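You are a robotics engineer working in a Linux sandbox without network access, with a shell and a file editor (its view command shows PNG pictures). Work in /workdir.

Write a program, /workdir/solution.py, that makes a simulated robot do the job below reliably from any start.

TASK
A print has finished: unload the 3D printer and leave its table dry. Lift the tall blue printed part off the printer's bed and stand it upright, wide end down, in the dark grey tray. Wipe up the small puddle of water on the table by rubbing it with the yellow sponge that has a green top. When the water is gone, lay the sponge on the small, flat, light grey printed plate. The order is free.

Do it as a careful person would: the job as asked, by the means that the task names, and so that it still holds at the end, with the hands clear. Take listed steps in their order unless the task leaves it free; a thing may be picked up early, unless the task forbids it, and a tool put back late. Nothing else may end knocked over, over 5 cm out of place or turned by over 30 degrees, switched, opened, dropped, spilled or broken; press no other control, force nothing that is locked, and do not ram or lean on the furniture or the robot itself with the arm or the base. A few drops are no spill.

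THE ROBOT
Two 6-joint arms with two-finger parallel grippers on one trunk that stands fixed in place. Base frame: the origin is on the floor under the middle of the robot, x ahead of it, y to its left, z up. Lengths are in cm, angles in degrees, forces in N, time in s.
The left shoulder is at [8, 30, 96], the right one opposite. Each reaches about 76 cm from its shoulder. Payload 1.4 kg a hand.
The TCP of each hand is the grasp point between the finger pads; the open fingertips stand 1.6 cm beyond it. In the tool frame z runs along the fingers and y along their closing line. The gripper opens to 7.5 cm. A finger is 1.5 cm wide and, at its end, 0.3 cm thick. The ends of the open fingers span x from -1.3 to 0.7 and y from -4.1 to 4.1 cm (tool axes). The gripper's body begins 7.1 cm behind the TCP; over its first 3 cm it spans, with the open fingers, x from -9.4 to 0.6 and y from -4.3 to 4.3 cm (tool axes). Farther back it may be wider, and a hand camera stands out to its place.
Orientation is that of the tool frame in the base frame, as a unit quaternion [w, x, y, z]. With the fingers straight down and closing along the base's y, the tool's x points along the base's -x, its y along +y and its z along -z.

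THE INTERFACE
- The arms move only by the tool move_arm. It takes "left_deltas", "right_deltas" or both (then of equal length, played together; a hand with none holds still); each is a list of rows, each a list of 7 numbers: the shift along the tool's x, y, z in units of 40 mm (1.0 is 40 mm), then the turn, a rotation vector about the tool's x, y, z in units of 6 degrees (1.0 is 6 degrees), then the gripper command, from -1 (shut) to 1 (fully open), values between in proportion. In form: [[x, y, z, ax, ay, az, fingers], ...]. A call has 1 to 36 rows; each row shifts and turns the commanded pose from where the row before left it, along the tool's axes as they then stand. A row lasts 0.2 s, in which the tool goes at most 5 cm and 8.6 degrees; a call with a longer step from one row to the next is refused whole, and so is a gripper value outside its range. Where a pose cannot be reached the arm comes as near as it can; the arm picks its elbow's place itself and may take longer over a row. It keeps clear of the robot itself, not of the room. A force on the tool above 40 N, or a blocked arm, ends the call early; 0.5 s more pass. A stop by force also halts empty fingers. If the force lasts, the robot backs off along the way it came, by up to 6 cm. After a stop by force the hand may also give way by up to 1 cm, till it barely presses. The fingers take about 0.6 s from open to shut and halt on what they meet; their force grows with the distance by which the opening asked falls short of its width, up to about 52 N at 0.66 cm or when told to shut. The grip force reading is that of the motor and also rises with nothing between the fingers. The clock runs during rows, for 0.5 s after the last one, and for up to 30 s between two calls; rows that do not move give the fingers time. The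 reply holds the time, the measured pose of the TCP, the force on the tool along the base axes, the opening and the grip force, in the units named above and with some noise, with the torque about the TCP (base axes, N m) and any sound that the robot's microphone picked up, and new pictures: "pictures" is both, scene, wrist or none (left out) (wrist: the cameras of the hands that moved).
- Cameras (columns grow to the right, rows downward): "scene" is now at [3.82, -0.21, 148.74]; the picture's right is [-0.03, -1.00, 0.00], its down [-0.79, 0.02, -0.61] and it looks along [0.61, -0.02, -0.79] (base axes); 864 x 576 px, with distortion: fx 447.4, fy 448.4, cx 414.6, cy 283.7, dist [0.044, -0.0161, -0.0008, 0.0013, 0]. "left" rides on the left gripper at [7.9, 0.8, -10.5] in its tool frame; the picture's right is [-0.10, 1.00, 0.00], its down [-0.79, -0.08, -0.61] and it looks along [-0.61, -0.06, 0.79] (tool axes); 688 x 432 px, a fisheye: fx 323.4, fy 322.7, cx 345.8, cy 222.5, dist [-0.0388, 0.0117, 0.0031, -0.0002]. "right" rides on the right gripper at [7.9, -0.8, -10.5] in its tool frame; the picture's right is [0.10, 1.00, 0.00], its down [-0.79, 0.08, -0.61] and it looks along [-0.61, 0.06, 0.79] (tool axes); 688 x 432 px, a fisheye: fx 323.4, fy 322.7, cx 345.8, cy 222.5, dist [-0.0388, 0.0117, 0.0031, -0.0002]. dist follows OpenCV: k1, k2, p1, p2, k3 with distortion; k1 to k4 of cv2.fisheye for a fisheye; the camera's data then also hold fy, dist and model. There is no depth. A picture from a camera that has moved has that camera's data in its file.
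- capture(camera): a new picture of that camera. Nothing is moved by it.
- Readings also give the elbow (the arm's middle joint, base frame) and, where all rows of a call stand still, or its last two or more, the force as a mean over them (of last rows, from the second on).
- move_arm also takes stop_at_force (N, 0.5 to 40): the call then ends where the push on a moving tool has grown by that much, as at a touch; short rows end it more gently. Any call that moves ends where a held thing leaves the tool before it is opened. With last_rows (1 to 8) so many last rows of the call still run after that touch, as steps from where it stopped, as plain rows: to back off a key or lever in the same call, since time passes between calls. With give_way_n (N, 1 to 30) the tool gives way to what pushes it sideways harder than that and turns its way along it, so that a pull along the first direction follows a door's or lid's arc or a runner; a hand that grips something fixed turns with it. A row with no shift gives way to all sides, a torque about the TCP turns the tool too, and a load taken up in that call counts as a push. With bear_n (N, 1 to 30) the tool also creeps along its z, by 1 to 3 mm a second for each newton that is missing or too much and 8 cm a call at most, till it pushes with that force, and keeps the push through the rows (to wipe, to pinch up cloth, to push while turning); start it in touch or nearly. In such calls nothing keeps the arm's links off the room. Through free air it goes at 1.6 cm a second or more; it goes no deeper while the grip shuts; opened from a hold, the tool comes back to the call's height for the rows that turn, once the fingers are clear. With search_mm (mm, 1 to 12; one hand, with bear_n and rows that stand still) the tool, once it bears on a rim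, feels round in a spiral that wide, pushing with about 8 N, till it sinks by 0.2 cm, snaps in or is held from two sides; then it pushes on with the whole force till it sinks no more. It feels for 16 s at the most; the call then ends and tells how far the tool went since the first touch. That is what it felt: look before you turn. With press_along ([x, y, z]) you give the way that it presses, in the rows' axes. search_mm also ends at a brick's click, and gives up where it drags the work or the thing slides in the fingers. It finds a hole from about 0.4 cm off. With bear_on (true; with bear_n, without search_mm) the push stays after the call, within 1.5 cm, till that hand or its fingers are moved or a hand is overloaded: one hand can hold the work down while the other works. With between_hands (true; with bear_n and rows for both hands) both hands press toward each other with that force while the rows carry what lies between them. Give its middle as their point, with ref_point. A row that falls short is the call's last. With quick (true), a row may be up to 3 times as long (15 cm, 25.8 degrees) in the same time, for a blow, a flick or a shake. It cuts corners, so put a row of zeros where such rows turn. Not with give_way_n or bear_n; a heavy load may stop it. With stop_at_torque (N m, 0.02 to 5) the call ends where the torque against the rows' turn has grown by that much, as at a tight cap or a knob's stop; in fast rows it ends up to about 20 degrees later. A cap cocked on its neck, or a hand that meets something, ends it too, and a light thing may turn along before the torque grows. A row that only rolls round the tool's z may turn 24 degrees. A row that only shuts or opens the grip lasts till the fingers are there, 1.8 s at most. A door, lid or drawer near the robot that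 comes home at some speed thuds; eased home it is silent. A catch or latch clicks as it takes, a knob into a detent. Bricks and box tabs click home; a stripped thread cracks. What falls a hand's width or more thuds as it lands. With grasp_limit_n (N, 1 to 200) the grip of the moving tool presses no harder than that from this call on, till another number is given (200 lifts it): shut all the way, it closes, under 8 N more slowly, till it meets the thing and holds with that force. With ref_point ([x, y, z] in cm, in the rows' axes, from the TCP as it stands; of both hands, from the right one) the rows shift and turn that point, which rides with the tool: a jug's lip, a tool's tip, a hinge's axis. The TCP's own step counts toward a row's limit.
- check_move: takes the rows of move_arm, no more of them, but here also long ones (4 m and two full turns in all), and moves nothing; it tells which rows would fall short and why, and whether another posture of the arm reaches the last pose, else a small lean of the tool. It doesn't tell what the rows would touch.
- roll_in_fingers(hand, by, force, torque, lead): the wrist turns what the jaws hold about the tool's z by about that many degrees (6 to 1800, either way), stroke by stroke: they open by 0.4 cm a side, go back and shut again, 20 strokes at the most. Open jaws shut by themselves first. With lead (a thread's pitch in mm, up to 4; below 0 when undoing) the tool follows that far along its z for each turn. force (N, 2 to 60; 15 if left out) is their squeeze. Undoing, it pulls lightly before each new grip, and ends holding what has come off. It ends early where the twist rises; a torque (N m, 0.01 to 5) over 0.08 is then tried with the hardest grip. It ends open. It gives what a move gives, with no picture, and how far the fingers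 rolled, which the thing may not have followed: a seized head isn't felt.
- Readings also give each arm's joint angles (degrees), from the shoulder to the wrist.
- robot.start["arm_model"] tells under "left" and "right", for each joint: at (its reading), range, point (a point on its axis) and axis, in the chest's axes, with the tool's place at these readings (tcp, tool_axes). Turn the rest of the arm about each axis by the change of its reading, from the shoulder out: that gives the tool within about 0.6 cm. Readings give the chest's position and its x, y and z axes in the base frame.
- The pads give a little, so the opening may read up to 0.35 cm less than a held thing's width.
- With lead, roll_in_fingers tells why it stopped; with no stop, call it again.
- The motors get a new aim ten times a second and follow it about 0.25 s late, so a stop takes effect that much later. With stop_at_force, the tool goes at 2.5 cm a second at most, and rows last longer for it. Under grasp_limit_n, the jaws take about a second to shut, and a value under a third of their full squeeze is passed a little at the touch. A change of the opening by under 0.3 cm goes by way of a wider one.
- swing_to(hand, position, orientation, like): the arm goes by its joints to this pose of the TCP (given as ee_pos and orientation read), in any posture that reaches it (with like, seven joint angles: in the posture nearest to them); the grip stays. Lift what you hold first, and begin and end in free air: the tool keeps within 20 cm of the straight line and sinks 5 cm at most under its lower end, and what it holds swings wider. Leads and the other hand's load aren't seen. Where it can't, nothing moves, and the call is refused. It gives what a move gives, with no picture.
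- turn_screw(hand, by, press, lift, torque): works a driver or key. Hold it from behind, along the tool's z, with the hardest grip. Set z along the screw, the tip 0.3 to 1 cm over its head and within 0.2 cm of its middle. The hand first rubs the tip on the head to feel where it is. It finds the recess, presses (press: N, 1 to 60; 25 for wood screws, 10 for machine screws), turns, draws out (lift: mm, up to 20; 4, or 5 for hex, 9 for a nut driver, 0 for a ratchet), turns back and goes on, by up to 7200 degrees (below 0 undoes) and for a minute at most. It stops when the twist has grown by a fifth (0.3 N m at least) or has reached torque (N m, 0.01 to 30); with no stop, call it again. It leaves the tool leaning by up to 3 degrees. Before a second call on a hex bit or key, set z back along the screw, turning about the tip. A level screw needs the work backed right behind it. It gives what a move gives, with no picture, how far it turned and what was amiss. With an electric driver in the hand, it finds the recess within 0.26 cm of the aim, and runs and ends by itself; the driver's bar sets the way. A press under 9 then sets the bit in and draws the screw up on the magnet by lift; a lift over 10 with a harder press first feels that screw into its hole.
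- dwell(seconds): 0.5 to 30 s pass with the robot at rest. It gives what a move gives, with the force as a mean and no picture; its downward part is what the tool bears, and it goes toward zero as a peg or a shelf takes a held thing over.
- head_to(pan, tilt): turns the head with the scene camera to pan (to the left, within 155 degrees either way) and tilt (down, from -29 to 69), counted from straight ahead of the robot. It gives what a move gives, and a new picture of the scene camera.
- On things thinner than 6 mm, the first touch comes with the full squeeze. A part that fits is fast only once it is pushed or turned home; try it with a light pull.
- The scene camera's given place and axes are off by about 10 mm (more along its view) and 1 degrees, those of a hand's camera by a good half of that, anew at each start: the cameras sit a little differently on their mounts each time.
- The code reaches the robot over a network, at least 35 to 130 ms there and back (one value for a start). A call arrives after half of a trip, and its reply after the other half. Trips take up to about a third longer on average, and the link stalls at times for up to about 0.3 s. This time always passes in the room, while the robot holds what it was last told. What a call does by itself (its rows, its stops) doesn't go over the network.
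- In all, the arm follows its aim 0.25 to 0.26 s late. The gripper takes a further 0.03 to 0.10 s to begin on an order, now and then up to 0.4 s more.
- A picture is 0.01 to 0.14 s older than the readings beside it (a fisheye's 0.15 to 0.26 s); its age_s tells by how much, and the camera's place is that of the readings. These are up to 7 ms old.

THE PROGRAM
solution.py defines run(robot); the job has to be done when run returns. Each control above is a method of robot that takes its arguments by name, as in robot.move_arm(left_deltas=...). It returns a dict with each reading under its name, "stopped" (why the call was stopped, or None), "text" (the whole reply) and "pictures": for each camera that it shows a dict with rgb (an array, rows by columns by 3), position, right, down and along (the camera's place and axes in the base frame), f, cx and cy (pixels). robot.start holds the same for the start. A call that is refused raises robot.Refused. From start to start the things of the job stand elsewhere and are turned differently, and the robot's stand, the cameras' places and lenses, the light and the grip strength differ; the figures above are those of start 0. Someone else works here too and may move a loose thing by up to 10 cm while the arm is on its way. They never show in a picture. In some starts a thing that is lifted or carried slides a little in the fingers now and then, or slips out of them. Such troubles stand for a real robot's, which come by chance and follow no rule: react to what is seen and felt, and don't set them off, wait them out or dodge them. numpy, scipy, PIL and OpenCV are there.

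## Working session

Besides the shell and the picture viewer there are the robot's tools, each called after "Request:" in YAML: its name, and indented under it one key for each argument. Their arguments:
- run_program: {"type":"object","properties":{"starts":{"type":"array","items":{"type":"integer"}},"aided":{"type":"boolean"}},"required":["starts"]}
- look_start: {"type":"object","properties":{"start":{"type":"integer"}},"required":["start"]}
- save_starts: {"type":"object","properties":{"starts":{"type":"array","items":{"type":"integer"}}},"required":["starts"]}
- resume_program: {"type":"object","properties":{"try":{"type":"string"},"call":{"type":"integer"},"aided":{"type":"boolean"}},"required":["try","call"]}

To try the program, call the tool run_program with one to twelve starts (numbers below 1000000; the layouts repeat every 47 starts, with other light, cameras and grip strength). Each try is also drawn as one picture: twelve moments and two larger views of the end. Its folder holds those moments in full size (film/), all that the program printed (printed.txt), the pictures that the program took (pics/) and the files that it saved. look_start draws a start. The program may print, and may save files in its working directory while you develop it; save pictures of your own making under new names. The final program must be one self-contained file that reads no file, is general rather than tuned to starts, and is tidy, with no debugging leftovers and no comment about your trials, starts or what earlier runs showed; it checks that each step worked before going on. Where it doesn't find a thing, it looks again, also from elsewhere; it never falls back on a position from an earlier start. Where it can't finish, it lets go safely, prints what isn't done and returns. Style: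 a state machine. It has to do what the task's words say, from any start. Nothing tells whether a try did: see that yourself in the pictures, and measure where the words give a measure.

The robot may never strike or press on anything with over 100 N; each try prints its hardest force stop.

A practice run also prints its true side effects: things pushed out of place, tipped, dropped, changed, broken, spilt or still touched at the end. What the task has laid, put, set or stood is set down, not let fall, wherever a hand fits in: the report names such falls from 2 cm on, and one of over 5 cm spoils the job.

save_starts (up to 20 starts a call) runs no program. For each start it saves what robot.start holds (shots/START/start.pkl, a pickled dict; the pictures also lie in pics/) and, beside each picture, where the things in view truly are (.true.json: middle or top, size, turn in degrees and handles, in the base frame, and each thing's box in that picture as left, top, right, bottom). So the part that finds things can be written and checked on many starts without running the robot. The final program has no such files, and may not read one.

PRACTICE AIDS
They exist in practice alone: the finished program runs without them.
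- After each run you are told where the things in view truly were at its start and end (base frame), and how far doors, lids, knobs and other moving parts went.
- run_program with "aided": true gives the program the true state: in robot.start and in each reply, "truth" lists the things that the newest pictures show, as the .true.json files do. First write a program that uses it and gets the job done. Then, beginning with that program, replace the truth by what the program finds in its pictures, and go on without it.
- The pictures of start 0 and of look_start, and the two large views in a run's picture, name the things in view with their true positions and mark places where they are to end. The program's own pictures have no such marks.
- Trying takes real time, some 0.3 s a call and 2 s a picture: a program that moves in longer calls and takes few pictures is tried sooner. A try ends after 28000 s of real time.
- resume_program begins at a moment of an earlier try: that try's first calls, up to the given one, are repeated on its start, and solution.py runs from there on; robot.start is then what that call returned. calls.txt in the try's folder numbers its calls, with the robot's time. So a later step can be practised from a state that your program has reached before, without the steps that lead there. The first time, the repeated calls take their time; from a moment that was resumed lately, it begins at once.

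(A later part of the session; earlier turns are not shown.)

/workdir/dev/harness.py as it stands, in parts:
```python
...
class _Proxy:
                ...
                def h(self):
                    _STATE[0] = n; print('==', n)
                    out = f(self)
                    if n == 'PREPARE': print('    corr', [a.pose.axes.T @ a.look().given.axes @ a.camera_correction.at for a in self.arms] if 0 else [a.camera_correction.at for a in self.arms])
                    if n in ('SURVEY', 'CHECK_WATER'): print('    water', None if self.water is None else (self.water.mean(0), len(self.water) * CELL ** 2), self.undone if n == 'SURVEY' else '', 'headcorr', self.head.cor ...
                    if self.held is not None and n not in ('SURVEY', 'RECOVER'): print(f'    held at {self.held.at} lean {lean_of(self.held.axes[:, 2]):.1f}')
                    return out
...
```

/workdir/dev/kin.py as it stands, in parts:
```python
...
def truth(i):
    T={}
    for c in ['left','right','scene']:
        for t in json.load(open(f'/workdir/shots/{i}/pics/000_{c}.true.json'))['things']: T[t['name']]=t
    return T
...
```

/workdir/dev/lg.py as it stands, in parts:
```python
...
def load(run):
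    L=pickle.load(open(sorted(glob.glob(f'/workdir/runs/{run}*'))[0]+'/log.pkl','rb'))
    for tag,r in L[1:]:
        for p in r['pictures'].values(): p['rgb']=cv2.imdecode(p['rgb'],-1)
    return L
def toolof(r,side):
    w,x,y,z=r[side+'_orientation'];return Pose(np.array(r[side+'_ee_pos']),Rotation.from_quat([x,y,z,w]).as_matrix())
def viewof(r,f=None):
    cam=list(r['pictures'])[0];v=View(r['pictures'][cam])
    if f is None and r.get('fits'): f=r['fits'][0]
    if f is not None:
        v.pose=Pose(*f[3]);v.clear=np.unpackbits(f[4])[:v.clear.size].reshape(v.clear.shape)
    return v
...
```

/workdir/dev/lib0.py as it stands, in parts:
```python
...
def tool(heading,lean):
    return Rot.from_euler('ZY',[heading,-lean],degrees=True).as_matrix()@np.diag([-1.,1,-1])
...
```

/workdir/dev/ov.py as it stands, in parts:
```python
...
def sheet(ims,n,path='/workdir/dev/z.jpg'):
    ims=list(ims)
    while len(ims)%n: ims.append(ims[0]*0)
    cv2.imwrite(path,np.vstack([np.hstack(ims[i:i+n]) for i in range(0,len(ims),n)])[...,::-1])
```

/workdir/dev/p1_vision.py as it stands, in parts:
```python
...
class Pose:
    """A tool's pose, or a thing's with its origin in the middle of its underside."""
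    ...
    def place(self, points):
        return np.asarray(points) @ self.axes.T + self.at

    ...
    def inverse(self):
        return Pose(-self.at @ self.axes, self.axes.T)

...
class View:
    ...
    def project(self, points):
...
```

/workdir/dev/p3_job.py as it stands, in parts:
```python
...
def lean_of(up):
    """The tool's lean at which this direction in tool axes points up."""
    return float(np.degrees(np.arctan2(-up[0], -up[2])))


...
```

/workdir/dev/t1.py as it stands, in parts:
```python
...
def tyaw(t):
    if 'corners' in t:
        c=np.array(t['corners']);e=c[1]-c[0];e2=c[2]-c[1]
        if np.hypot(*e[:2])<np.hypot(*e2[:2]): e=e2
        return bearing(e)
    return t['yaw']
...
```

View /workdir/runs/008_start5/film.png

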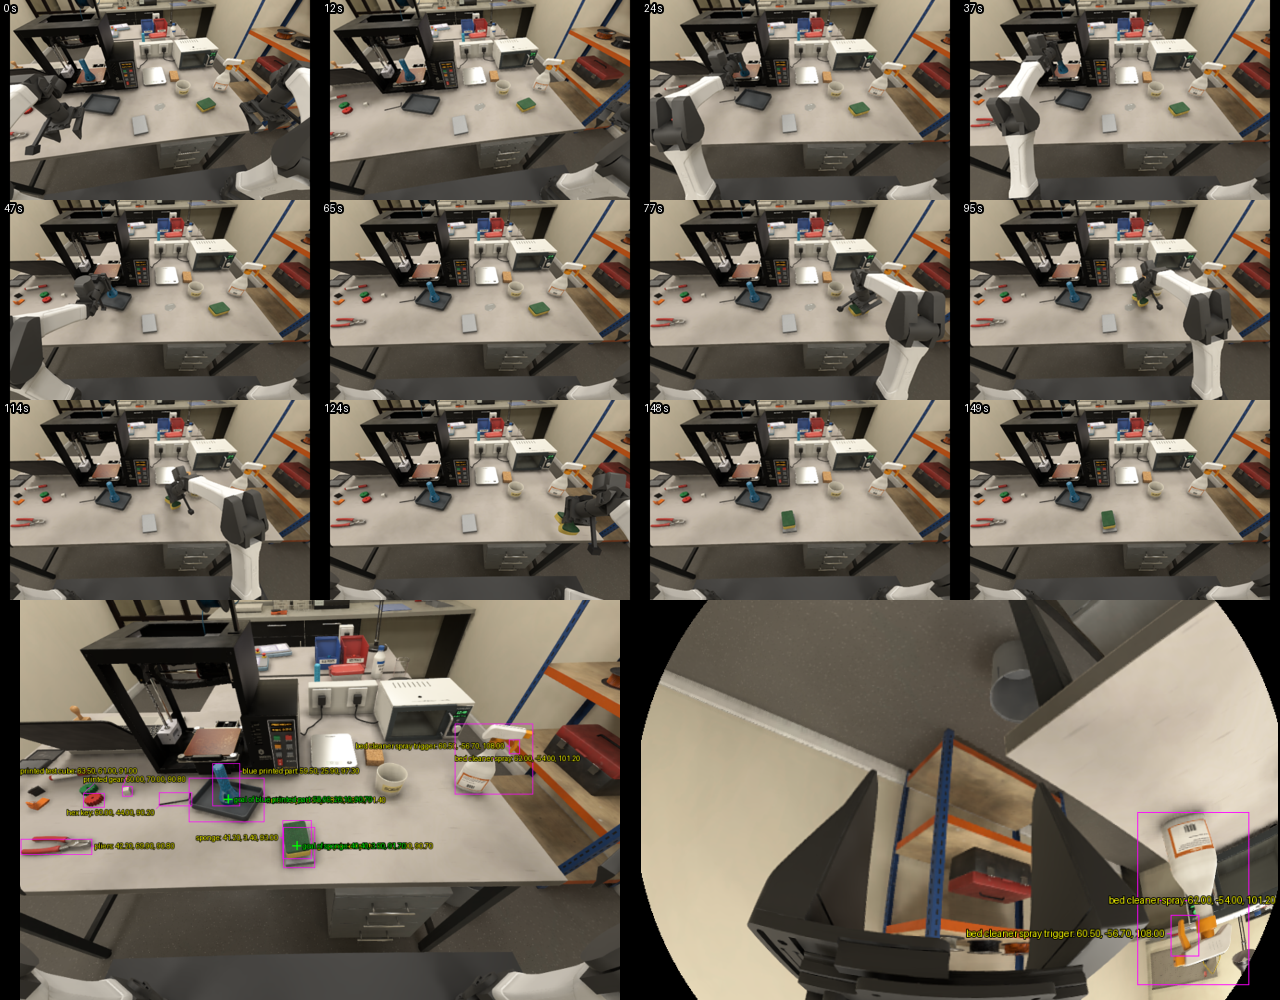

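```bash
cd /workdir; cut -c1-190 runs/008_start4/trace.txt | grep -v "n=1 d=0.0" | head -50; echo ------; cut -c1-190 runs/008_start9/trace.txt | grep -v "n=1 d=0.0" | head -50; cd dev; python3 - <<'E'
from kin import Kin,start,truth
from t1 import ids,tyaw
import numpy as np
for i in ids:
    T=truth(i);g=lambda n:np.array(T[n]['centre'][:2])
    print(i,'part',g('blue printed part'),'tray',g('finished parts tray'),round(tyaw(T['finished parts tray'])),'sponge',g('sponge'),round(tyaw(T['sponge'])),'plate',g('grey printed plate'),round(tyaw(T['grey printed plate'])))
E
```

```text
== PREPARE
  #2 t=2.3 l n=4 d=9.9 at=[ 29.02  40.03 103.  ] hd=0 lean=11.6 w=7.5 F=[3.7, 0.7, 2.8]  
  #4 t=5.0 r n=6 d=17.5 at=[ 29.94 -29.94 103.08] hd=0 lean=11.7 w=7.5 F=[-4.2, -1.3, -2.7]  
  #6 t=7.2 r n=4 d=10.1 at=[ 28.88 -40.06 102.94] hd=-0 lean=12.1 w=7.5 F=[-3.9, 2.8, -4.0]  
    corr [array([-0.05, -0.66, -0.3 ]), array([ 0.11, -0.02, -0.01])]
== SURVEY
  #8 t=10.4 l n=9 d=17.1 at=[ 20.99  55.58 102.72] hd=59 lean=19.4 w=7.5 F=[-2.4, -3.8, -3.3]  
  #9 t=12.8 r n=9 d=17.0 at=[ 21.05 -55.65 102.89] hd=-60 lean=19.6 w=7.5 F=[-2.4, 4.4, -4.4]  
  #10 t=14.0 head_to {'pan': 0, 'tilt': 47}
    fit blue part head: mid [ 82.19  22.82 105.8 ] yaw 0 tilt [-0. -0.] agr 0.81/1.00 truth [81.0, 23.9, 105.8] -90.0 0
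    fit sponge head: mid [ 39.69 -33.57  91.6 ] yaw 167 tilt [-0. -0.] agr 0.85/1.00 truth [39.9, -32.0, 91.6]  
    fit tray head: mid [64.3   0.81 91.4 ] yaw 117 tilt [-0.  0.] agr 0.90/1.00 truth [63.4, 1.9, 91.4] -63.0 0
    fit plate head: mid [ 45.65 -11.08  90.7 ] yaw 66 tilt [0. 0.] agr 0.94/1.00 truth [45.4, -10.1, 90.7] -113.0 0
    water (array([ 57.32, -21.44,  90.  ]), 26.6875) ['the blue part does not stand in the tray', 'the table is still wet', 'the sponge does not lie on the plate'] headcorr [0. 0. 0.] [0. 0.
== GRASP_PART
  #11 t=17.1 l n=9 d=25.0 at=[ 34.12  33.37 103.13] hd=-0 lean=40.3 w=7.5 F=[3.0, 1.6, 3.5]  
  #12 t=19.9 l n=11 d=31.4 at=[ 64.7   24.89 109.74] hd=-5 lean=99.4 w=7.5 F=[-3.8, 0.8, 2.0]  
    fit blue part hand: mid [ 82.26  23.29 101.92] yaw -0 tilt [-2.   3.4] agr 0.91/1.00 truth [81.0, 23.9, 105.8] -90.0 0
  #14 t=24.1 l n=13 d=10.1 at=[ 74.21  24.09 106.77] hd=-5 lean=100.8 w=7.5 F=[-6.7, -0.1, -0.4]  
  #15 t=24.9 l n=1 d=0.6 at=[ 74.26  24.07 106.49] hd=-5 lean=100.3 w=7.5 F=[-4.5, 0.8, 0.7]  
    fit blue part hand: mid [ 82.65  23.55 102.75] yaw -0 tilt [-1.7  5.9] agr 0.93/1.00 truth [81.0, 23.9, 105.8] -90.0 0
  #17 t=29.3 l n=11 d=8.5 at=[ 82.89  23.49 102.32] hd=-5 lean=94.7 w=7.5 F=[4.3, -0.3, -3.6]  stopped in row 11 (left hand): the arm was blocked; the commanded pose is now the measured one
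GRASP_PART failed: the left arm stopped: stopped in row 11 (left hand): the arm was blocked; the commanded pose is now the measured one
== RECOVER
  #18 t=31.2 l n=4 d=0.0 at=[ 82.67  23.45 105.66] hd=-5 lean=98.5 w=7.5 F=[0.9, 0.4, 0.5]  stopped in row 4 (left hand): the arm was blocked; the commanded pose is now the measured one
RECOVER failed: the left arm stopped: stopped in row 4 (left hand): the arm was blocked; the commanded pose is now the measured one
== RECOVER
  #19 t=32.6 l n=4 d=0.0 at=[ 82.73  23.45 105.1 ] hd=-5 lean=98.0 w=7.5 F=[1.0, 0.4, 0.3]  
  #20 t=34.7 l n=5 d=8.0 at=[ 74.26  24.2  108.01] hd=-5 lean=101.0 w=7.5 F=[-11.4, 2.2, 1.1]  stopped in row 5 (left hand): the arm was blocked (hand on something outside); the commanded po
RECOVER failed: the left arm stopped: stopped in row 5 (left hand): the arm was blocked (hand on something outside); the commanded pose is now the measured one
== RECOVER
  #21 t=36.1 l n=4 d=0.0 at=[ 74.27  24.19 108.22] hd=-5 lean=101.1 w=7.5 F=[-14.1, 1.2, 4.0]  
  #22 t=37.7 l n=5 d=7.9 at=[ 66.97  24.85 105.35] hd=-5 lean=96.6 w=7.5 F=[2.0, 0.1, -1.4]  
  #23 t=40.6 l n=11 d=32.7 at=[ 34.23  32.87 102.93] hd=0 lean=41.5 w=7.5 F=[2.2, 0.5, 0.2]  
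== SURVEY
  #24 t=43.0 l n=9 d=25.5 at=[ 21.14  56.   103.41] hd=59 lean=20.4 w=7.5 F=[-1.5, -3.3, -2.9]  
  #25 t=44.1 head_to {'pan': 0, 'tilt': 47}
    fit blue part head: mid [ 82.19  22.83 105.8 ] yaw 0 tilt [-0. -0.] agr 0.81/1.00 truth [81.0, 23.9, 105.8] -90.0 0
    fit sponge head: mid [ 39.69 -33.57  91.6 ] yaw 167 tilt [-0. -0.] agr 0.85/1.00 truth [39.9, -32.0, 91.6]  
    fit tray head: mid [64.3   0.81 91.4 ] yaw 117 tilt [-0.  0.] agr 0.89/1.00 truth [63.4, 1.9, 91.4] -63.0 0
    fit plate head: mid [ 45.66 -11.09  90.7 ] yaw 66 tilt [0. 0.] agr 0.94/1.00 truth [45.4, -10.1, 90.7] -113.0 0
    water (array([ 57.33, -21.4 ,  90.  ]), 26.625) ['the blue part does not stand in the tray', 'the table is still wet', 'the sponge does not lie on the plate'] headcorr [0. 0. 0.] [0. 0. 
== GRASP_PART
  #26 t=47.2 l n=9 d=25.3 at=[ 34.05  33.27 103.25] hd=0 lean=40.0 w=7.5 F=[3.2, 2.2, 3.5]  
  #27 t=50.0 l n=11 d=31.4 at=[ 64.56  24.69 109.82] hd=-5 lean=99.3 w=7.5 F=[-7.2, 0.4, -0.2]  
    fit blue part hand: mid [ 82.3   23.36 101.96] yaw -0 tilt [-2.2  2.8] agr 0.90/1.00 truth [81.0, 23.9, 105.8] -90.0 0
  #29 t=54.2 l n=13 d=10.2 at=[ 74.26  24.09 107.15] hd=-5 lean=101.3 w=7.5 F=[-7.1, 1.0, -0.7]  
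  #30 t=55.2 l n=2 d=0.9 at=[ 74.29  24.13 106.66] hd=-5 lean=100.6 w=7.5 F=[-0.7, -0.7, 2.7]  
  #31 t=56.0 l n=1 d=0.4 at=[ 74.22  24.26 106.33] hd=-5 lean=100.1 w=7.5 F=[4.6, -1.0, 0.9]  
    fit blue part hand: mid [ 82.58  23.6  102.72] yaw -0 tilt [-1.6  6. ] agr 0.93/1.00 truth [81.0, 23.9, 105.8] -90.0 0
------
== PREPARE
  #1 t=2.2 l n=8 d=13.5 at=[ 30.59  29.97 101.79] hd=-0 lean=-0.2 w=7.49 F=[-1.8, -0.3, -2.1]  
  #2 t=3.1 l n=2 d=1.3 at=[ 30.12  29.92 103.38] hd=-0 lean=12.2 w=7.49 F=[2.8, -0.2, 3.4]  
  #4 t=5.3 l n=4 d=10.1 at=[ 28.66  40.09 102.68] hd=1 lean=12.0 w=7.49 F=[-2.4, -1.7, -2.9]  
  #6 t=8.3 r n=8 d=13.6 at=[ 30.54 -30.2  101.73] hd=0 lean=-0.1 w=7.49 F=[-2.6, -0.9, -3.6]  
  #7 t=9.3 r n=2 d=1.4 at=[ 30.28 -30.11 103.25] hd=0 lean=11.9 w=7.49 F=[2.3, 0.1, 3.3]  
  #9 t=11.4 r n=4 d=10.0 at=[ 28.66 -39.71 102.97] hd=-0 lean=12.1 w=7.49 F=[-0.1, 1.4, -1.0]  
    corr [array([ 0.07, -0.27, -0.23]), array([-0.26, -0.77, -0.84])]
== SURVEY
  #11 t=14.6 l n=9 d=16.9 at=[ 21.2   55.76 103.  ] hd=59 lean=19.8 w=7.49 F=[-2.4, -4.3, -4.0]  
  #12 t=17.0 r n=9 d=17.2 at=[ 20.96 -55.89 102.78] hd=-59 lean=19.7 w=7.49 F=[-1.1, 5.7, -4.7]  
  #13 t=18.2 head_to {'pan': 0, 'tilt': 47}
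    fit blue part head: mid [ 79.05  24.45 105.8 ] yaw 0 tilt [-0. -0.] agr 0.84/1.00 truth [81.0, 23.9, 105.8] -90.0 0
    fit sponge head: mid [ 56.99 -30.09  91.6 ] yaw 77 tilt [-0. -0.] agr 0.90/1.00 truth [57.0, -31.5, 91.6]  
    fit tray head: mid [66.31 -1.55 91.4 ] yaw 89 tilt [0. 0.] agr 0.88/1.00 truth [66.3, -2.9, 91.4] 88.0 0
    fit plate head: mid [41.92 -4.25 90.7 ] yaw 27 tilt [0. 0.] agr 0.93/1.00 truth [41.9, -5.2, 90.7] 26.0 0
    water (array([ 56.78, -18.71,  90.  ]), 23.5) ['the blue part does not stand in the tray', 'the table is still wet', 'the sponge does not lie on the plate'] headcorr [0. 0. 0.] [0. 0. 0.
== GRASP_PART
  #14 t=21.5 l n=9 d=25.0 at=[ 34.32  33.37 103.2 ] hd=1 lean=39.9 w=7.49 F=[-0.3, 0.0, 0.9]  
  #15 t=24.1 l n=10 d=28.7 at=[ 61.75  25.75 109.75] hd=-5 lean=89.7 w=7.49 F=[-6.3, 0.4, -0.4]  
    fit blue part hand: mid [ 81.5   23.37 106.46] yaw 0 tilt [-1.7 -2.8] agr 0.90/1.00 truth [81.0, 23.9, 105.8] -90.0 0
  #17 t=28.6 l n=15 d=11.3 at=[ 72.95  24.23 111.22] hd=-5 lean=100.3 w=7.49 F=[-5.4, 0.5, 1.4]  
  #18 t=29.3 l n=1 d=0.5 at=[ 72.96  24.19 111.26] hd=-5 lean=100.5 w=7.49 F=[-2.7, 0.3, 1.2]  
  #19 t=30.1 l n=1 d=0.5 at=[ 73.04  24.27 110.98] hd=-5 lean=100.5 w=7.49 F=[0.0, 0.4, -0.9]  
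    fit blue part hand: mid [ 80.81  23.45 106.16] yaw -0 tilt [-0.6  0.6] agr 0.93/1.00 truth [81.0, 23.9, 105.8] -90.0 0
  #21 t=33.7 l n=10 d=7.9 at=[ 80.69  23.54 110.2 ] hd=-5 lean=100.0 w=7.49 F=[-16.4, 1.8, -1.4]  
    fit blue part hand: mid [ 80.72  23.59 106.05] yaw -0 tilt [-1.   0.5] agr 0.91/1.00 truth [81.0, 23.9, 105.8] -90.0 0
  #23 t=37.2 l n=8 d=0.0 at=[ 80.76  23.56 110.22] hd=-5 lean=100.0 w=3.07 F=[-1.5, 0.1, 1.5]  
    held at [10.88 -0.06 -2.02] lean 100.4
== LIFT_PART
    fit blue part hand: mid [ 80.83  23.49 106.  ] yaw -0 tilt [0.1 2.7] agr 0.96/0.80 truth [81.1, 23.8, 105.8] -90.0 0
  #25 t=40.2 l n=7 d=5.2 at=[ 79.9   23.66 111.81] hd=-5 lean=96.4 w=3.07 F=[-6.6, 1.1, -4.5]  
    fit blue part hand: mid [ 79.65  23.62 107.64] yaw 0 tilt [0.1 5.8] agr 0.96/0.79 truth [79.9, 23.9, 107.3] -90.0 4
  #27 t=42.2 l n=3 d=1.6 at=[ 79.25  23.78 113.93] hd=-4 lean=97.3 w=3.07 F=[4.9, -1.1, -0.5]  
    fit blue part hand: mid [ 79.07  23.72 109.67] yaw 0 tilt [0.2 5.3] agr 0.97/0.80 truth [79.4, 23.9, 109.4] -90.0 3
  #29 t=45.2 l n=8 d=14.0 at=[ 65.22  24.87 113.82] hd=-5 lean=96.7 w=3.07 F=[8.3, -0.2, 1.8]  
    held at [10.92 -0.04 -2.22] lean 102.6
== SET_PART
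    fit blue part hand: mid [ 64.89  24.84 109.52] yaw 0 tilt [-0.1  5.5] agr 0.96/0.79 truth [65.2, 25.0, 109.4] -90.0 3
  #31 t=47.1 head_to {'pan': 0, 'tilt': 47}
    fit blue part head: NONE of 1 truth [65.2, 25.0, 109.4] -90.0 3
    fit tray head: mid [66.3  -1.54 91.4 ] yaw 89 tilt [0. 0.] agr 0.87/1.00 truth [66.3, -2.9, 91.4] 88.0 0
  #32 t=48.9 l n=4 d=5.7 at=[ 65.01  24.83 109.35] hd=-4 lean=97.8 w=3.07 F=[1.8, -0.2, 0.6]  
  #33 t=52.4 l n=15 d=26.4 at=[ 67.4   -1.32 107.31] hd=2 lean=96.8 w=3.07 F=[-10.6, 7.8, -1.5]  
    fit blue part hand: mid [ 67.45  -1.44 103.6 ] yaw 7 tilt [-0.   2.5] agr 0.95/0.78 truth [67.5, -1.1, 102.9] -83.0 3
  #35 t=54.3 head_to {'pan': 0, 'tilt': 47}
    fit blue part head: NONE of 1 truth [67.5, -1.1, 102.9] -83.0 3
    fit tray head: NONE of 1 truth [66.3, -2.9, 91.4] 88.0 0
  #36 t=56.0 l n=5 d=8.0 at=[ 61.72   3.82 105.82] hd=2 lean=95.5 w=3.07 F=[6.3, -5.0, -1.9]  
  #37 t=57.3 head_to {'pan': -22, 'tilt': 52}
0 part [76.  33.9] tray [57.8  9.9] 7 sponge [ 41.1 -19.2] 174 plate [36.7 -6.5] 63
1 part [81.  28.9] tray [62.5 18.6] 62 sponge [ 47.6 -24.7] -155 plate [40.7 -4.8] 125
2 part [76.  33.9] tray [57.6 20.9] 133 sponge [ 36.5 -21.7] -128 plate [36.8 16.3] 99
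3 part [81.  23.9] tray [65.2  1.6] 103 sponge [ 56.8 -45.2] 180 plate [51.  -5.2] -86
4 part [81.  23.9] tray [63.4  1.9] -63 sponge [ 39.9 -32. ] 167 plate [ 45.4 -10.1] -113
5 part [76.  33.9] tray [58.6 26.1] -108 sponge [ 48.4 -37.6] 107 plate [40.4  3. ] -174
6 part [81.  28.9] tray [65.7  7.6] 96 sponge [ 53.  -31.7] -115 plate [43.9 -2.3] 82
7 part [76.  23.9] tray [58.4  7.3] 76 sponge [ 48.6 -37. ] 138 plate [ 35.8 -19. ] 37
8 part [76.  23.9] tray [56.2  7.5] 97 sponge [ 51.8 -35.9] 107 plate [33.8 -9.1] 93
9 part [81.  23.9] tray [66.3 -2.9] 88 sponge [ 57.  -31.5] -103 plate [41.9 -5.2] 26
10 part [81.  28.9] tray [63.1 10. ] 171 sponge [ 45.  -38.7] 91 plate [43.6  3.4] -100
12 part [81.  28.9] tray [67.5 12.5] 89 sponge [ 49.7 -28.5] 180 plate [49.9  3.2] 57
13 part [76.  23.9] tray [60.4  7.4] 97 sponge [ 50.4 -39.8] -151 plate [40.7 -9.6] -43
14 part [81.  28.9] tray [65.8 14.5] 103 sponge [ 45.3 -30.8] -175 plate [42.  -0.9] -112
15 part [76.  23.9] tray [60.1 10.6] -72 sponge [ 41.  -27.4] -168 plate [37.6 -8.1] 79
16 part [81.  28.9] tray [66.2  6. ] -90 sponge [ 55.4 -29.7] -170 plate [40.3  3.5] 149
17 part [81.  28.9] tray [64.4  4.8] 99 sponge [ 46.2 -35.6] -175 plate [39.2  5. ] 8
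18 part [81.  18.9] tray [ 63.1 -10.6] -169 sponge [ 39.6 -45.2] -172 plate [ 43.  -22.4] 102
19 part [81.  28.9] tray [61.4  9.7] 106 sponge [ 54.5 -27. ] 174 plate [43.5  4.2] -78
20 part [81.  28.9] tray [62.  14.1] 166 sponge [ 56.2 -34.3] -179 plate [42.5 -0.9] 24
21 part [76.  33.9] tray [58.3 18. ] -117 sponge [ 40.2 -20.3] -113 plate [35.2 14.3] -44
22 part [76.  18.9] tray [56.4  6.4] 129 sponge [ 42.8 -51.1] 141 plate [ 35.7 -14.7] -144
23 part [76.  18.9] tray [59.2 -5.7] 81 sponge [ 41.  -48.4] 104 plate [43.1 -3.8] 166
24 part [81.  23.9] tray [63.5 -4.2] -1 sponge [ 51.4 -30.9] -167 plate [44.4  0.2] -12
25 part [76.  33.9] tray [57.  11.9] -87 sponge [ 40.  -31.8] 127 plate [36.7  5.4] -178
26 part [81.  23.9] tray [67.1  2.6] 89 sponge [ 46.6 -32.9] -172 plate [52.  -6.6] 113
27 part [76.  33.9] tray [56.6 12.7] 132 sponge [ 49.7 -31.1] 98 plate [41.6 -7.9] 85
28 part [76.  33.9] tray [56.5 19.5] 17 sponge [ 51.5 -34.3] -177 plate [45.4  3.7] 0
29 part [76.  28.9] tray [56.3  1.5] -87 sponge [ 35.4 -23.1] 119 plate [37.2  9.6] 71
30 part [76.  28.9] tray [56.5  3. ] -119 sponge [ 45.8 -39.7] 143 plate [39.1 10.4] 95
31 part [76.  23.9] tray [61.1  1.3] 83 sponge [ 40.  -43.9] 160 plate [43.7 -2.7] -78
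32 part [76.  33.9] tray [57.4 13.8] 171 sponge [ 47.8 -32.7] 127 plate [39.9 11.3] -83
33 part [76.  43.9] tray [57.4 23.3] 170 sponge [ 43.3 -18.1] -179 plate [38.3  8.4] 19
34 part [76.  33.9] tray [58.8 10.7] -63 sponge [ 51.2 -27.5] -119 plate [39.  10.3] -110
35 part [76.  33.9] tray [60.5 26.5] 76 sponge [ 51.9 -29.7] 123 plate [38.2  6.1] 114
36 part [76.  33.9] tray [56.2 17.1] 52 sponge [ 49.8 -36.4] -115 plate [35.5 13.4] 172
37 part [81.  28.9] tray [64.4  3.6] -77 sponge [ 45.2 -20.7] 145 plate [42.3 -0.6] 140
38 part [81.  28.9] tray [65.7  9.6] -86 sponge [ 54.7 -36.2] -123 plate [44.6 -5. ] -47
39 part [81.  23.9] tray [63.3  7.2] -2 sponge [ 47.7 -33.2] -111 plate [ 42.9 -16.4] 68
40 part [76.  28.9] tray [60.1  3.1] 87 sponge [ 46.7 -32.5] -119 plate [44.4  0. ] -37
41 part [81.  28.9] tray [61.4 14.6] 71 sponge [ 41.3 -19.2] -123 plate [39.8 10.2] -165
42 part [81.  28.9] tray [62.7  3.3] -94 sponge [ 47.1 -34.4] -119 plate [46.4  5.6] -116
43 part [81.  28.9] tray [61.7 21. ] 21 sponge [ 45.9 -40.6] 114 plate [42.4 11.3] -84
44 part [76.  33.9] tray [60.8  8.9] 87 sponge [ 35.8 -24.5] -169 plate [39.8 15.9] -23
45 part [76.  33.9] tray [58.2 25.3] -91 sponge [ 34.1 -25.4] 160 plate [36.9  5.3] -92
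46 part [76.  33.9] tray [58.3 14.6] -174 sponge [ 50.5 -36.7] 128 plate [39.4  3.8] -178
```

```bash
cd /workdir/dev; cat ov.py; cat kin.py; python3 - <<'E'
from lg import *
ims=[]
for run,ks in (('008_start9',(31,35,37)),('008_start5',(28,32)),('008_start8',None),('008_start6',None)):
    L=load(run)
    if ks is None: ks=[k for k,(t,r) in enumerate(L) if t=='SET_PART' and 'scene' in r['pictures']][:2]
    for k in ks:
        r=L[k][1];v=viewof(r,r['fits'][0])
        c=v.project(toolof(r,'left').at-[0,0,6]).astype(int)
        im=(255*(np.clip(v.rgb,0,255)/255)**.6*(0.7+.3*v.clear[...,None])).astype('uint8')
        im=np.pad(im,((150,150),(150,150),(0,0)))[c[1]+150-80:c[1]+150+100,c[0]+150-110:c[0]+150+110]
        im=cv2.resize(im,None,fx=2.2,fy=2.2);cv2.putText(im,f'{run} {k}',(4,16),0,.5,(255,255,0));ims.append(im)
sheet(ims,3)
E
```

```text
import numpy as np, cv2
def overlay(v,sh,pose,size=330,colour=None,label=''):
    px=np.vstack([v.project(pose.place(p)) for p,_ in v.outline(sh.pieces,pose,0.15)])
    c=(px.max(0)+px.min(0))/2;r=(px.max(0)-px.min(0)).max()*.65;k=size/(2*r)
    M=np.array([[k,0,size/2-k*c[0]],[0,k,size/2-k*c[1]]])
    img=(255*(np.clip(v.rgb,0,255)/255)**.7)*(0.6+0.4*v.clear[...,None]) if colour is None else np.repeat(colour[...,None]*255,3,2)
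    im=np.clip(cv2.warpAffine(img.astype('float32'),M,(size,size),flags=cv2.INTER_LINEAR),0,255).astype('uint8').copy()
    for q in px@M[:,:2].T+M[:,2]: cv2.circle(im,(int(round(q[0])),int(round(q[1]))),1,(255,0,0),-1)
    cv2.putText(im,label,(3,14),0,.45,(255,255,0))
    return im
def sheet(ims,n,path='/workdir/dev/z.jpg'):
    ims=list(ims)
    while len(ims)%n: ims.append(ims[0]*0)
    cv2.imwrite(path,np.vstack([np.hstack(ims[i:i+n]) for i in range(0,len(ims),n)])[...,::-1])
import numpy as np, pickle, json, cv2
from scipy.spatial.transform import Rotation as Rot
from scipy.optimize import least_squares
class Kin:
    def __init__(s,start,side):
        m=start['arm_model'][side]
        k=[i for i,a in enumerate(m['axis']) if np.linalg.norm(a)>0.5]
        s.k=k
        s.at=np.array(m['at'])[k]; s.rng=np.array(m['range'])[k]
        s.pt=np.array(m['point'])[k]+np.array(start['chest position']); s.ax=np.array(m['axis'])[k]
        s.ax/=np.linalg.norm(s.ax,axis=1)[:,None]
        s.tcp=np.array(m['tcp'])+np.array(start['chest position']); s.R=Rot.from_matrix(np.array(m['tool_axes']).T).as_matrix()
    def fk(s,q):
        R=np.eye(3);t=np.zeros(3);pts=[]
        for i in range(6):
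            pts.append(R@s.pt[i]+t)
            Ri=cv2.Rodrigues(s.ax[i]*np.radians(q[i]-s.at[i]))[0]
            t=t+R@(s.pt[i]-Ri@s.pt[i]); R=R@Ri
        return R@s.tcp+t,R@s.R,pts
    def ik(s,p,R,q0=None):
        def f(q):
            a,B,_=s.fk(q)
            return np.r_[a-p,20*cv2.Rodrigues(B@R.T)[0].ravel()]
        lo=s.rng[:,0].copy();lo[2]=14
        r=least_squares(f,np.clip(s.at if q0 is None else q0,lo+.1,s.rng[:,1]-.1),bounds=(lo,s.rng[:,1]),max_nfev=60)
        return r.x,np.linalg.norm(r.fun)
def tool(heading,lean):
    """lean 0 = fingers down; 90 = level"""
    return Rot.from_euler('ZY',[heading,-lean],degrees=True).as_matrix()@np.diag([-1.,1,-1])
def truth(i):
    T={}
    for c in ['left','right','scene']:
        for t in json.load(open(f'/workdir/shots/{i}/pics/000_{c}.true.json'))['things']: T[t['name']]=t
    return T
def start(i): return pickle.load(open(f'/workdir/shots/{i}/start.pkl','rb'))
```

View /workdir/dev/z.jpg

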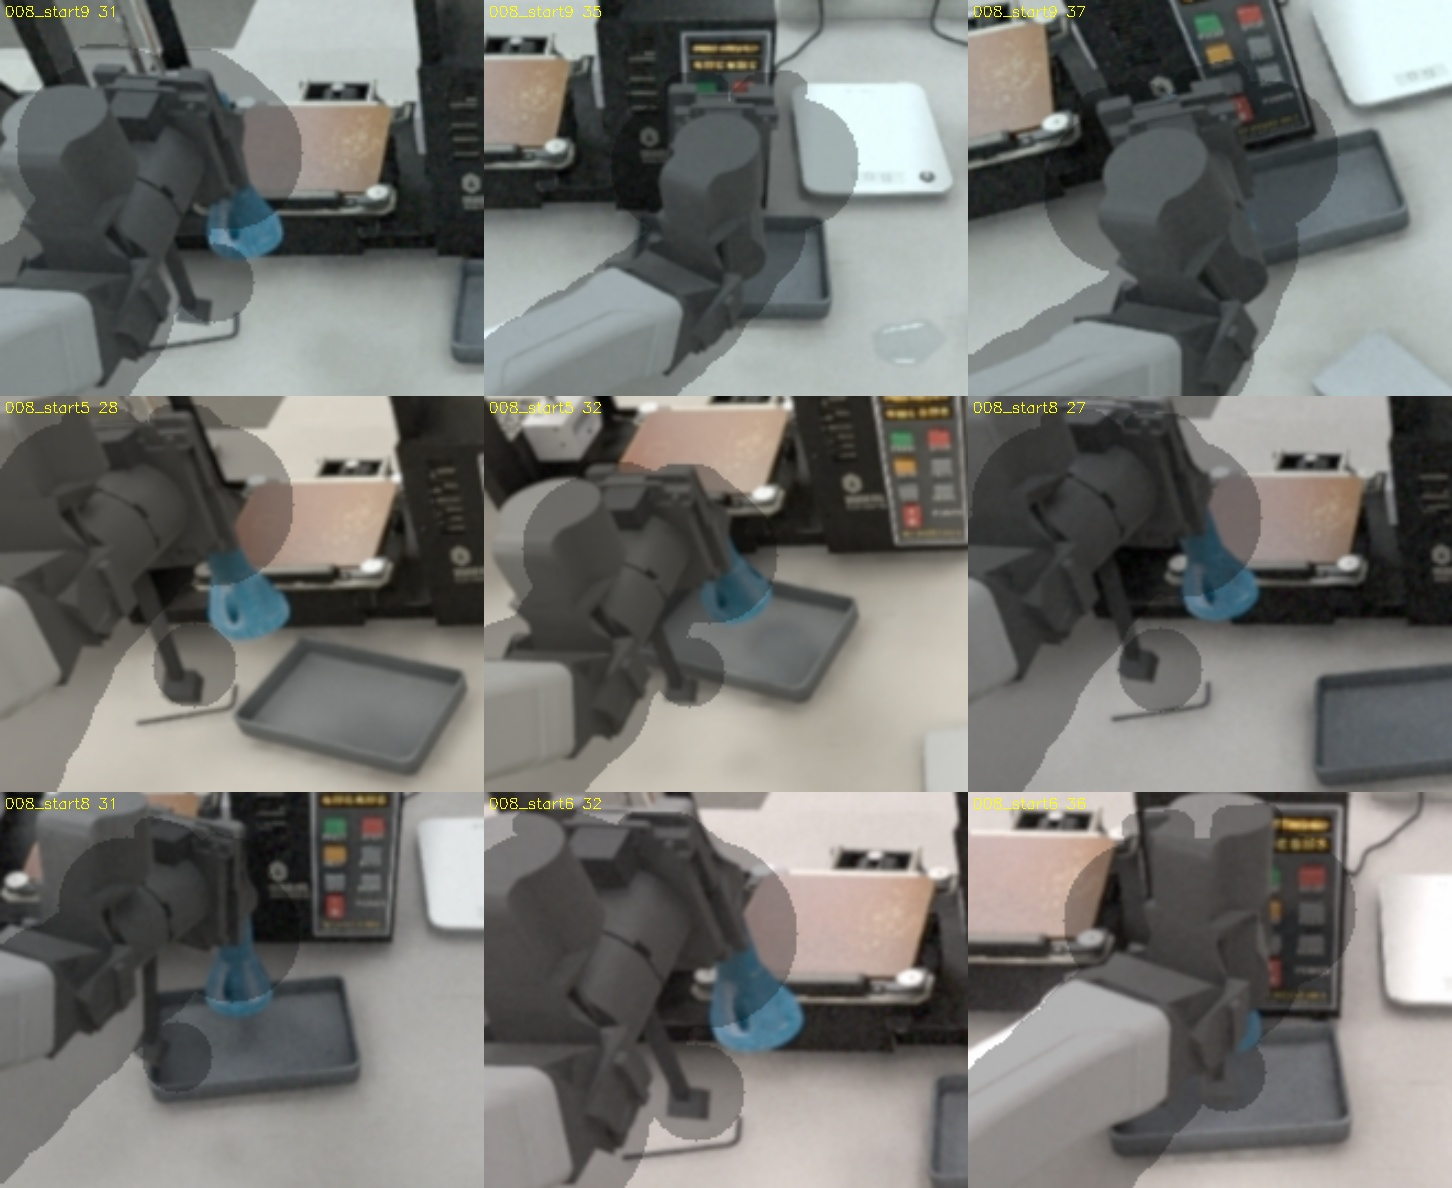

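```bash
cd /workdir/dev; python3 - <<'E'
from lg import *
import glob,os
for d in sorted(glob.glob('/workdir/runs/00[78]*')):
    run=os.path.basename(d);L=load(run);print(run)
    T=None;first=True
    for k,(t,r) in enumerate(L[1:],1):
        if t not in('GRASP_PART','LIFT_PART','SET_PART'):continue
        for q in r.get('truth') or []:
            if q['name']=='blue printed part':
                T=q
                if first and run.endswith('t0'):print(q);first=False
        for f in r.get('fits',[]):
            if f[0]=='blue part' and f[1] and f[2] is not None and k<45:
                p=Pose(*f[2]);tool=toolof(r,'left');h=tool.inverse()@p
                print('  ',k,t[:5],'tcp',tool.at,'lean %.1f held %.1f'%(lean_of(tool.axes[2]),lean_of(h.axes[:,2])),'read tip %.1f'%(lean_of(h.axes[:,2])-lean_of(tool.axes[2])),'true tilt',T.get('tilt'),'err',p.place([0,0,6.9])-T['centre'],'J3',r['left_joint angles'][3])
E
```

```text
007_start0
{'name': 'blue printed part', 'centre': [76.0, 33.9, 105.8], 'size': [6.3, 6.3, 13.8], 'yaw': -90.0, 'tilt': 0, 'foot_top_z': [98.9, 112.7]}
   13 GRASP tcp [ 59.26  32.51 109.3 ] lean 81.2 held 80.6 read tip -0.7 true tilt 0 err [ 1.21 -0.71 -1.94] J3 107.2
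   17 GRASP tcp [ 69.24  32.99 107.84] lean 79.4 held 80.1 read tip 0.7 true tilt 0 err [ 0.85 -0.31 -1.49] J3 78.3
   19 GRASP tcp [ 76.65  33.63 108.81] lean 80.0 held 81.6 read tip 1.6 true tilt 0 err [ 0.58 -0.14 -1.29] J3 37.2
   21 LIFT_ tcp [ 76.7   33.65 108.81] lean 80.3 held 82.9 read tip 2.6 true tilt 2 err [ 0.5  -0.02 -1.31] J3 37.8
   23 LIFT_ tcp [ 76.23  33.64 110.3 ] lean 80.5 held 83.3 read tip 2.8 true tilt 2 err [ 0.46 -0.12 -1.06] J3 35.8
   25 LIFT_ tcp [ 76.1   33.68 112.39] lean 82.8 held 83.6 read tip 0.9 true tilt 3 err [ 0.49 -0.06 -1.08] J3 34.3
   27 SET_P tcp [ 62.09  33.01 112.52] lean 83.3 held 87.6 read tip 4.4 true tilt 4 err [ 0.62 -0.26 -1.34] J3 96.2
   31 SET_P tcp [ 56.54   9.21 106.07] lean 87.0 held 85.9 read tip -1.1 true tilt 6 err [ 0.22 -0.18 -1.08] J3 106.5
007_start1
   16 GRASP tcp [ 63.31  28.5  109.58] lean 95.5 held 96.0 read tip 0.4 true tilt 0 err [-0.06 -0.73  0.14] J3 109.3
   19 GRASP tcp [ 73.06  28.45 110.55] lean 99.5 held 100.2 read tip 0.7 true tilt 0 err [-0.13 -0.44  0.13] J3 79.7
   21 GRASP tcp [ 81.02  28.53 110.07] lean 98.0 held 98.2 read tip 0.2 true tilt 0 err [-0.02 -0.22  0.06] J3 33.0
   23 LIFT_ tcp [ 81.    28.57 109.95] lean 98.0 held 109.6 read tip 11.5 true tilt 2 err [-0.2  -0.14 -0.75] J3 33.4
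   25 LIFT_ tcp [ 79.85  28.55 111.51] lean 94.5 held 100.3 read tip 5.8 true tilt 4 err [-0.09 -0.29  0.19] J3 33.3
   27 LIFT_ tcp [ 79.31  28.56 113.25] lean 94.6 held 102.7 read tip 8.1 true tilt 4 err [-0.18 -0.24  0.01] J3 32.0
   29 SET_P tcp [ 65.09  28.91 113.52] lean 94.7 held 110.0 read tip 15.3 true tilt 4 err [-0.33 -0.17 -0.84] J3 97.8
   33 SET_P tcp [ 63.41  17.85 106.5 ] lean 103.3 held 110.0 read tip 6.7 true tilt 6 err [-0.35 -0.38 -1.01] J3 108.7
008_start2
   13 GRASP tcp [ 61.3   32.44 109.66] lean 89.5 held 89.6 read tip 0.1 true tilt 0 err [ 0.23 -0.36 -0.02] J3 109.7
   17 GRASP tcp [ 68.29  33.02 109.7 ] lean 79.4 held 78.0 read tip -1.4 true tilt 0 err [ 0.23  0.02 -0.09] J3 77.9
   19 GRASP tcp [ 76.06  33.62 110.  ] lean 80.1 held 81.2 read tip 1.1 true tilt 0 err [-0.05  0.32 -0.17] J3 37.6
   21 LIFT_ tcp [ 76.09  33.68 110.  ] lean 80.0 held 80.1 read tip 0.1 true tilt 0 err [-0.04  0.32 -0.09] J3 37.0
   23 LIFT_ tcp [ 75.41  33.65 112.57] lean 81.0 held 81.7 read tip 0.7 true tilt 1 err [-0.05  0.33  0.05] J3 33.8
   25 LIFT_ tcp [ 75.38  33.56 113.71] lean 82.5 held 82.0 read tip -0.5 true tilt 2 err [-0.07  0.26  0.06] J3 32.9
   27 SET_P tcp [ 61.5   32.97 113.9 ] lean 82.9 held 80.0 read tip -3.0 true tilt 3 err [ 0.01  0.26 -0.08] J3 94.4
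   31 SET_P tcp [ 58.51  21.43 105.85] lean 80.2 held 85.1 read tip 4.9 true tilt 1 err [-0.02 -0.09 -0.24] J3 108.7
008_start3
   16 GRASP tcp [ 62.92  26.5  109.8 ] lean 95.3 held 94.1 read tip -1.2 true tilt 0 err [ 0.27 -0.21 -0.42] J3 109.7
   20 GRASP tcp [ 73.35  24.56 109.85] lean 100.3 held 100.9 read tip 0.5 true tilt 0 err [ 0.16 -0.5  -0.46] J3 79.2
   23 GRASP tcp [ 80.86  23.66 109.49] lean 97.8 held 99.4 read tip 1.6 true tilt 0 err [ 0.03 -0.66 -0.43] J3 33.7
   25 LIFT_ tcp [ 80.89  23.62 109.71] lean 98.1 held 99.0 read tip 0.9 true tilt 2 err [ 0.16 -0.54 -0.32] J3 32.8
   27 LIFT_ tcp [ 79.59  23.73 111.44] lean 94.7 held 99.2 read tip 4.5 true tilt 4 err [ 0.05 -0.59 -0.17] J3 34.3
   29 LIFT_ tcp [ 79.39  23.77 113.47] lean 96.6 held 100.8 read tip 4.3 true tilt 3 err [-0.05 -0.46 -0.31] J3 31.6
   31 SET_P tcp [ 65.58  24.86 113.06] lean 96.6 held 99.6 read tip 3.0 true tilt 3 err [-0.01 -0.45 -0.43] J3 98.0
   35 SET_P tcp [ 67.59  -1.33 106.79] lean 88.0 held 96.3 read tip 8.4 true tilt 11 err [-0.11 -0.42 -0.24] J3 53.3
   38 SET_P tcp [ 67.79   1.55 106.32] lean 84.4 held 98.1 read tip 13.6 true tilt 14 err [-0.24 -0.44 -0.1 ] J3 55.7
008_start4
   13 GRASP tcp [ 64.71  24.87 109.84] lean 99.6 held 102.8 read tip 3.2 true tilt 0 err [ 1.26 -0.61 -3.88] J3 107.1
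   16 GRASP tcp [ 74.26  24.07 106.48] lean 100.5 held 106.2 read tip 5.7 true tilt 0 err [ 1.65 -0.35 -3.05] J3 79.5
   28 GRASP tcp [ 64.56  24.68 109.82] lean 99.3 held 101.8 read tip 2.5 true tilt 0 err [ 1.3  -0.54 -3.84] J3 107.2
   32 GRASP tcp [ 74.22  24.25 106.29] lean 100.1 held 105.9 read tip 5.8 true tilt 0 err [ 1.58 -0.3  -3.08] J3 79.7
   41 GRASP tcp [ 64.73  24.9  109.93] lean 99.5 held 102.0 read tip 2.5 true tilt 0 err [ 1.32 -0.61 -3.78] J3 106.8
   44 GRASP tcp [ 74.26  24.12 106.44] lean 100.2 held 105.7 read tip 5.6 true tilt 0 err [ 1.72 -0.37 -2.98] J3 79.5
008_start5
   13 GRASP tcp [ 57.44  33.15 109.58] lean 75.4 held 79.4 read tip 4.0 true tilt 0 err [ 1.26 -0.56 -1.8 ] J3 104.1
   17 GRASP tcp [ 69.64  32.81 108.19] lean 81.0 held 82.1 read tip 1.1 true tilt 0 err [ 0.79 -0.12 -1.34] J3 78.4
   19 GRASP tcp [ 76.97  33.37 108.54] lean 80.0 held 81.8 read tip 1.8 true tilt 0 err [ 0.67  0.38 -1.12] J3 35.5
   21 LIFT_ tcp [ 77.08  33.42 108.44] lean 79.8 held 83.0 read tip 3.2 true tilt 1 err [ 0.41  0.46 -1.13] J3 33.9
   23 LIFT_ tcp [ 75.48  33.24 109.86] lean 76.1 held 83.4 read tip 7.3 true tilt 4 err [ 0.38  0.33 -1.  ] J3 28.2
   25 LIFT_ tcp [ 74.19  33.23 112.79] lean 77.9 held 85.2 read tip 7.3 true tilt 2 err [ 0.39  0.33 -1.13] J3 32.7
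   27 SET_P tcp [ 59.87  32.58 112.55] lean 76.9 held 85.9 read tip 9.0 true tilt 3 err [ 0.44  0.25 -1.26] J3 93.8
   31 SET_P tcp [ 59.09  26.23 104.79] lean 86.0 held 84.5 read tip -1.5 true tilt 6 err [ 0.56  0.26 -1.34] J3 119.2
008_start6
   16 GRASP tcp [ 64.65  28.66 109.91] lean 99.6 held 103.3 read tip 3.6 true tilt 0 err [ 0.3   0.06 -0.27] J3 107.7
   19 GRASP tcp [ 73.33  28.91 110.13] lean 99.3 held 100.4 read tip 1.1 true tilt 0 err [ 0.15  0.12 -0.35] J3 79.3
   21 GRASP tcp [ 81.05  29.   109.66] lean 99.1 held 100.3 read tip 1.3 true tilt 0 err [-0.01 -0.08 -0.3 ] J3 35.9
   23 LIFT_ tcp [ 81.06  29.03 109.67] lean 98.8 held 100.8 read tip 2.0 true tilt 1 err [ 0.06 -0.08 -0.22] J3 35.3
   25 LIFT_ tcp [ 80.21  29.06 111.29] lean 95.9 held 95.9 read tip 0.0 true tilt 1 err [ 0.05  0.01 -0.04] J3 33.6
   27 LIFT_ tcp [ 79.6   29.08 112.83] lean 95.8 held 95.6 read tip -0.3 true tilt 1 err [-0.04  0.02 -0.02] J3 33.9
   29 LIFT_ tcp [ 78.94  29.07 114.43] lean 96.0 held 94.1 read tip -1.9 true tilt 1 err [-0.06 -0.04  0.03] J3 34.0
   31 SET_P tcp [ 64.88  29.2  114.61] lean 95.9 held 96.5 read tip 0.6 true tilt 1 err [-0.    0.08 -0.28] J3 97.5
   35 SET_P tcp [ 69.52   8.18 107.75] lean 84.8 held 96.3 read tip 11.5 true tilt 11 err [-0.39 -0.27 -0.07] J3 57.9
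008_start7
   13 GRASP tcp [ 57.68  25.09 109.42] lean 76.2 held 79.0 read tip 2.8 true tilt 0 err [ 1.12 -0.25 -1.65] J3 104.5
   17 GRASP tcp [ 69.36  24.28 108.35] lean 81.1 held 82.0 read tip 1.0 true tilt 0 err [ 0.92  0.15 -1.39] J3 78.4
   20 GRASP tcp [ 76.99  24.02 108.71] lean 80.9 held 83.4 read tip 2.5 true tilt 0 err [ 0.69  0.24 -1.2 ] J3 35.3
   22 LIFT_ tcp [ 76.99  24.05 108.72] lean 81.0 held 86.2 read tip 5.2 true tilt 0 err [ 0.61  0.33 -1.25] J3 35.4
   24 LIFT_ tcp [ 76.58  24.12 110.85] lean 81.5 held 86.2 read tip 4.7 true tilt 0 err [ 0.63  0.29 -1.03] J3 30.9
   26 LIFT_ tcp [ 76.14  24.16 112.41] lean 83.8 held 85.9 read tip 2.1 true tilt 3 err [ 0.6   0.32 -1.1 ] J3 35.3
   28 SET_P tcp [ 62.14  25.37 112.5 ] lean 84.1 held 85.9 read tip 1.8 true tilt 3 err [ 0.48  0.29 -1.34] J3 96.6
   32 SET_P tcp [ 59.82   8.42 104.78] lean 85.3 held 88.1 read tip 2.8 true tilt 4 err [ 0.51  0.08 -1.47] J3 106.1
008_start8
   13 GRASP tcp [ 62.57  26.4  109.79] lean 92.5 held 90.4 read tip -2.1 true tilt 0 err [ 0.3  -0.02 -0.12] J3 108.6
   16 GRASP tcp [ 68.21  24.5  109.92] lean 79.8 held 77.1 read tip -2.8 true tilt 0 err [ 0.36 -0.23 -0.07] J3 77.8
   18 GRASP tcp [ 76.14  23.63 110.29] lean 80.2 held 81.2 read tip 1.0 true tilt 0 err [ 0.22 -0.38 -0.13] J3 33.8
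   20 LIFT_ tcp [ 76.22  23.59 110.26] lean 80.4 held 80.8 read tip 0.4 true tilt 1 err [ 0.2  -0.34 -0.13] J3 33.8
   22 LIFT_ tcp [ 75.43  23.66 112.49] lean 80.9 held 80.0 read tip -0.9 true tilt 1 err [ 0.17 -0.28 -0.04] J3 31.0
   24 LIFT_ tcp [ 75.2   23.68 113.48] lean 82.3 held 79.5 read tip -2.8 true tilt 2 err [ 0.23 -0.25  0.05] J3 33.3
   26 SET_P tcp [ 61.04  24.95 114.11] lean 83.0 held 77.3 read tip -5.7 true tilt 3 err [ 0.29 -0.09  0.03] J3 94.8
   30 SET_P tcp [ 59.41   8.36 106.19] lean 77.5 held 80.5 read tip 2.9 true tilt 3 err [-0.11 -0.11  0.02] J3 97.3
   39 SET_P tcp [ 59.95   7.69 107.23] lean 79.3 held 80.7 read tip 1.4 true tilt 1 err [-0.12 -0.11  0.1 ] J3 95.3
008_start9
   16 GRASP tcp [ 61.76  25.74 109.74] lean 89.7 held 86.8 read tip -2.9 true tilt 0 err [ 0.5  -0.53  0.66] J3 108.3
   20 GRASP tcp [ 73.04  24.19 110.93] lean 100.5 held 101.0 read tip 0.6 true tilt 0 err [-0.19 -0.45  0.36] J3 79.0
   22 GRASP tcp [ 80.7   23.52 110.24] lean 100.0 held 100.4 read tip 0.4 true tilt 0 err [-0.28 -0.31  0.25] J3 36.3
   24 LIFT_ tcp [ 80.76  23.56 110.22] lean 100.0 held 102.7 read tip 2.7 true tilt 0 err [-0.27 -0.31  0.2 ] J3 35.6
   26 LIFT_ tcp [ 79.89  23.66 111.86] lean 96.4 held 102.2 read tip 5.8 true tilt 4 err [-0.25 -0.28  0.34] J3 33.1
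   28 LIFT_ tcp [ 79.25  23.78 113.92] lean 97.3 held 102.6 read tip 5.3 true tilt 3 err [-0.33 -0.18  0.27] J3 33.0
   30 SET_P tcp [ 65.22  24.86 113.79] lean 96.6 held 102.1 read tip 5.5 true tilt 3 err [-0.31 -0.16  0.12] J3 97.9
   34 SET_P tcp [ 67.38  -1.37 107.34] lean 96.9 held 99.4 read tip 2.5 true tilt 3 err [-0.05 -0.34  0.7 ] J3 62.2
   40 SET_P tcp [ 67.58  -1.47 106.53] lean 90.2 held 100.6 read tip 10.4 true tilt 9 err [-0.02 -0.32  0.58] J3 56.2
```

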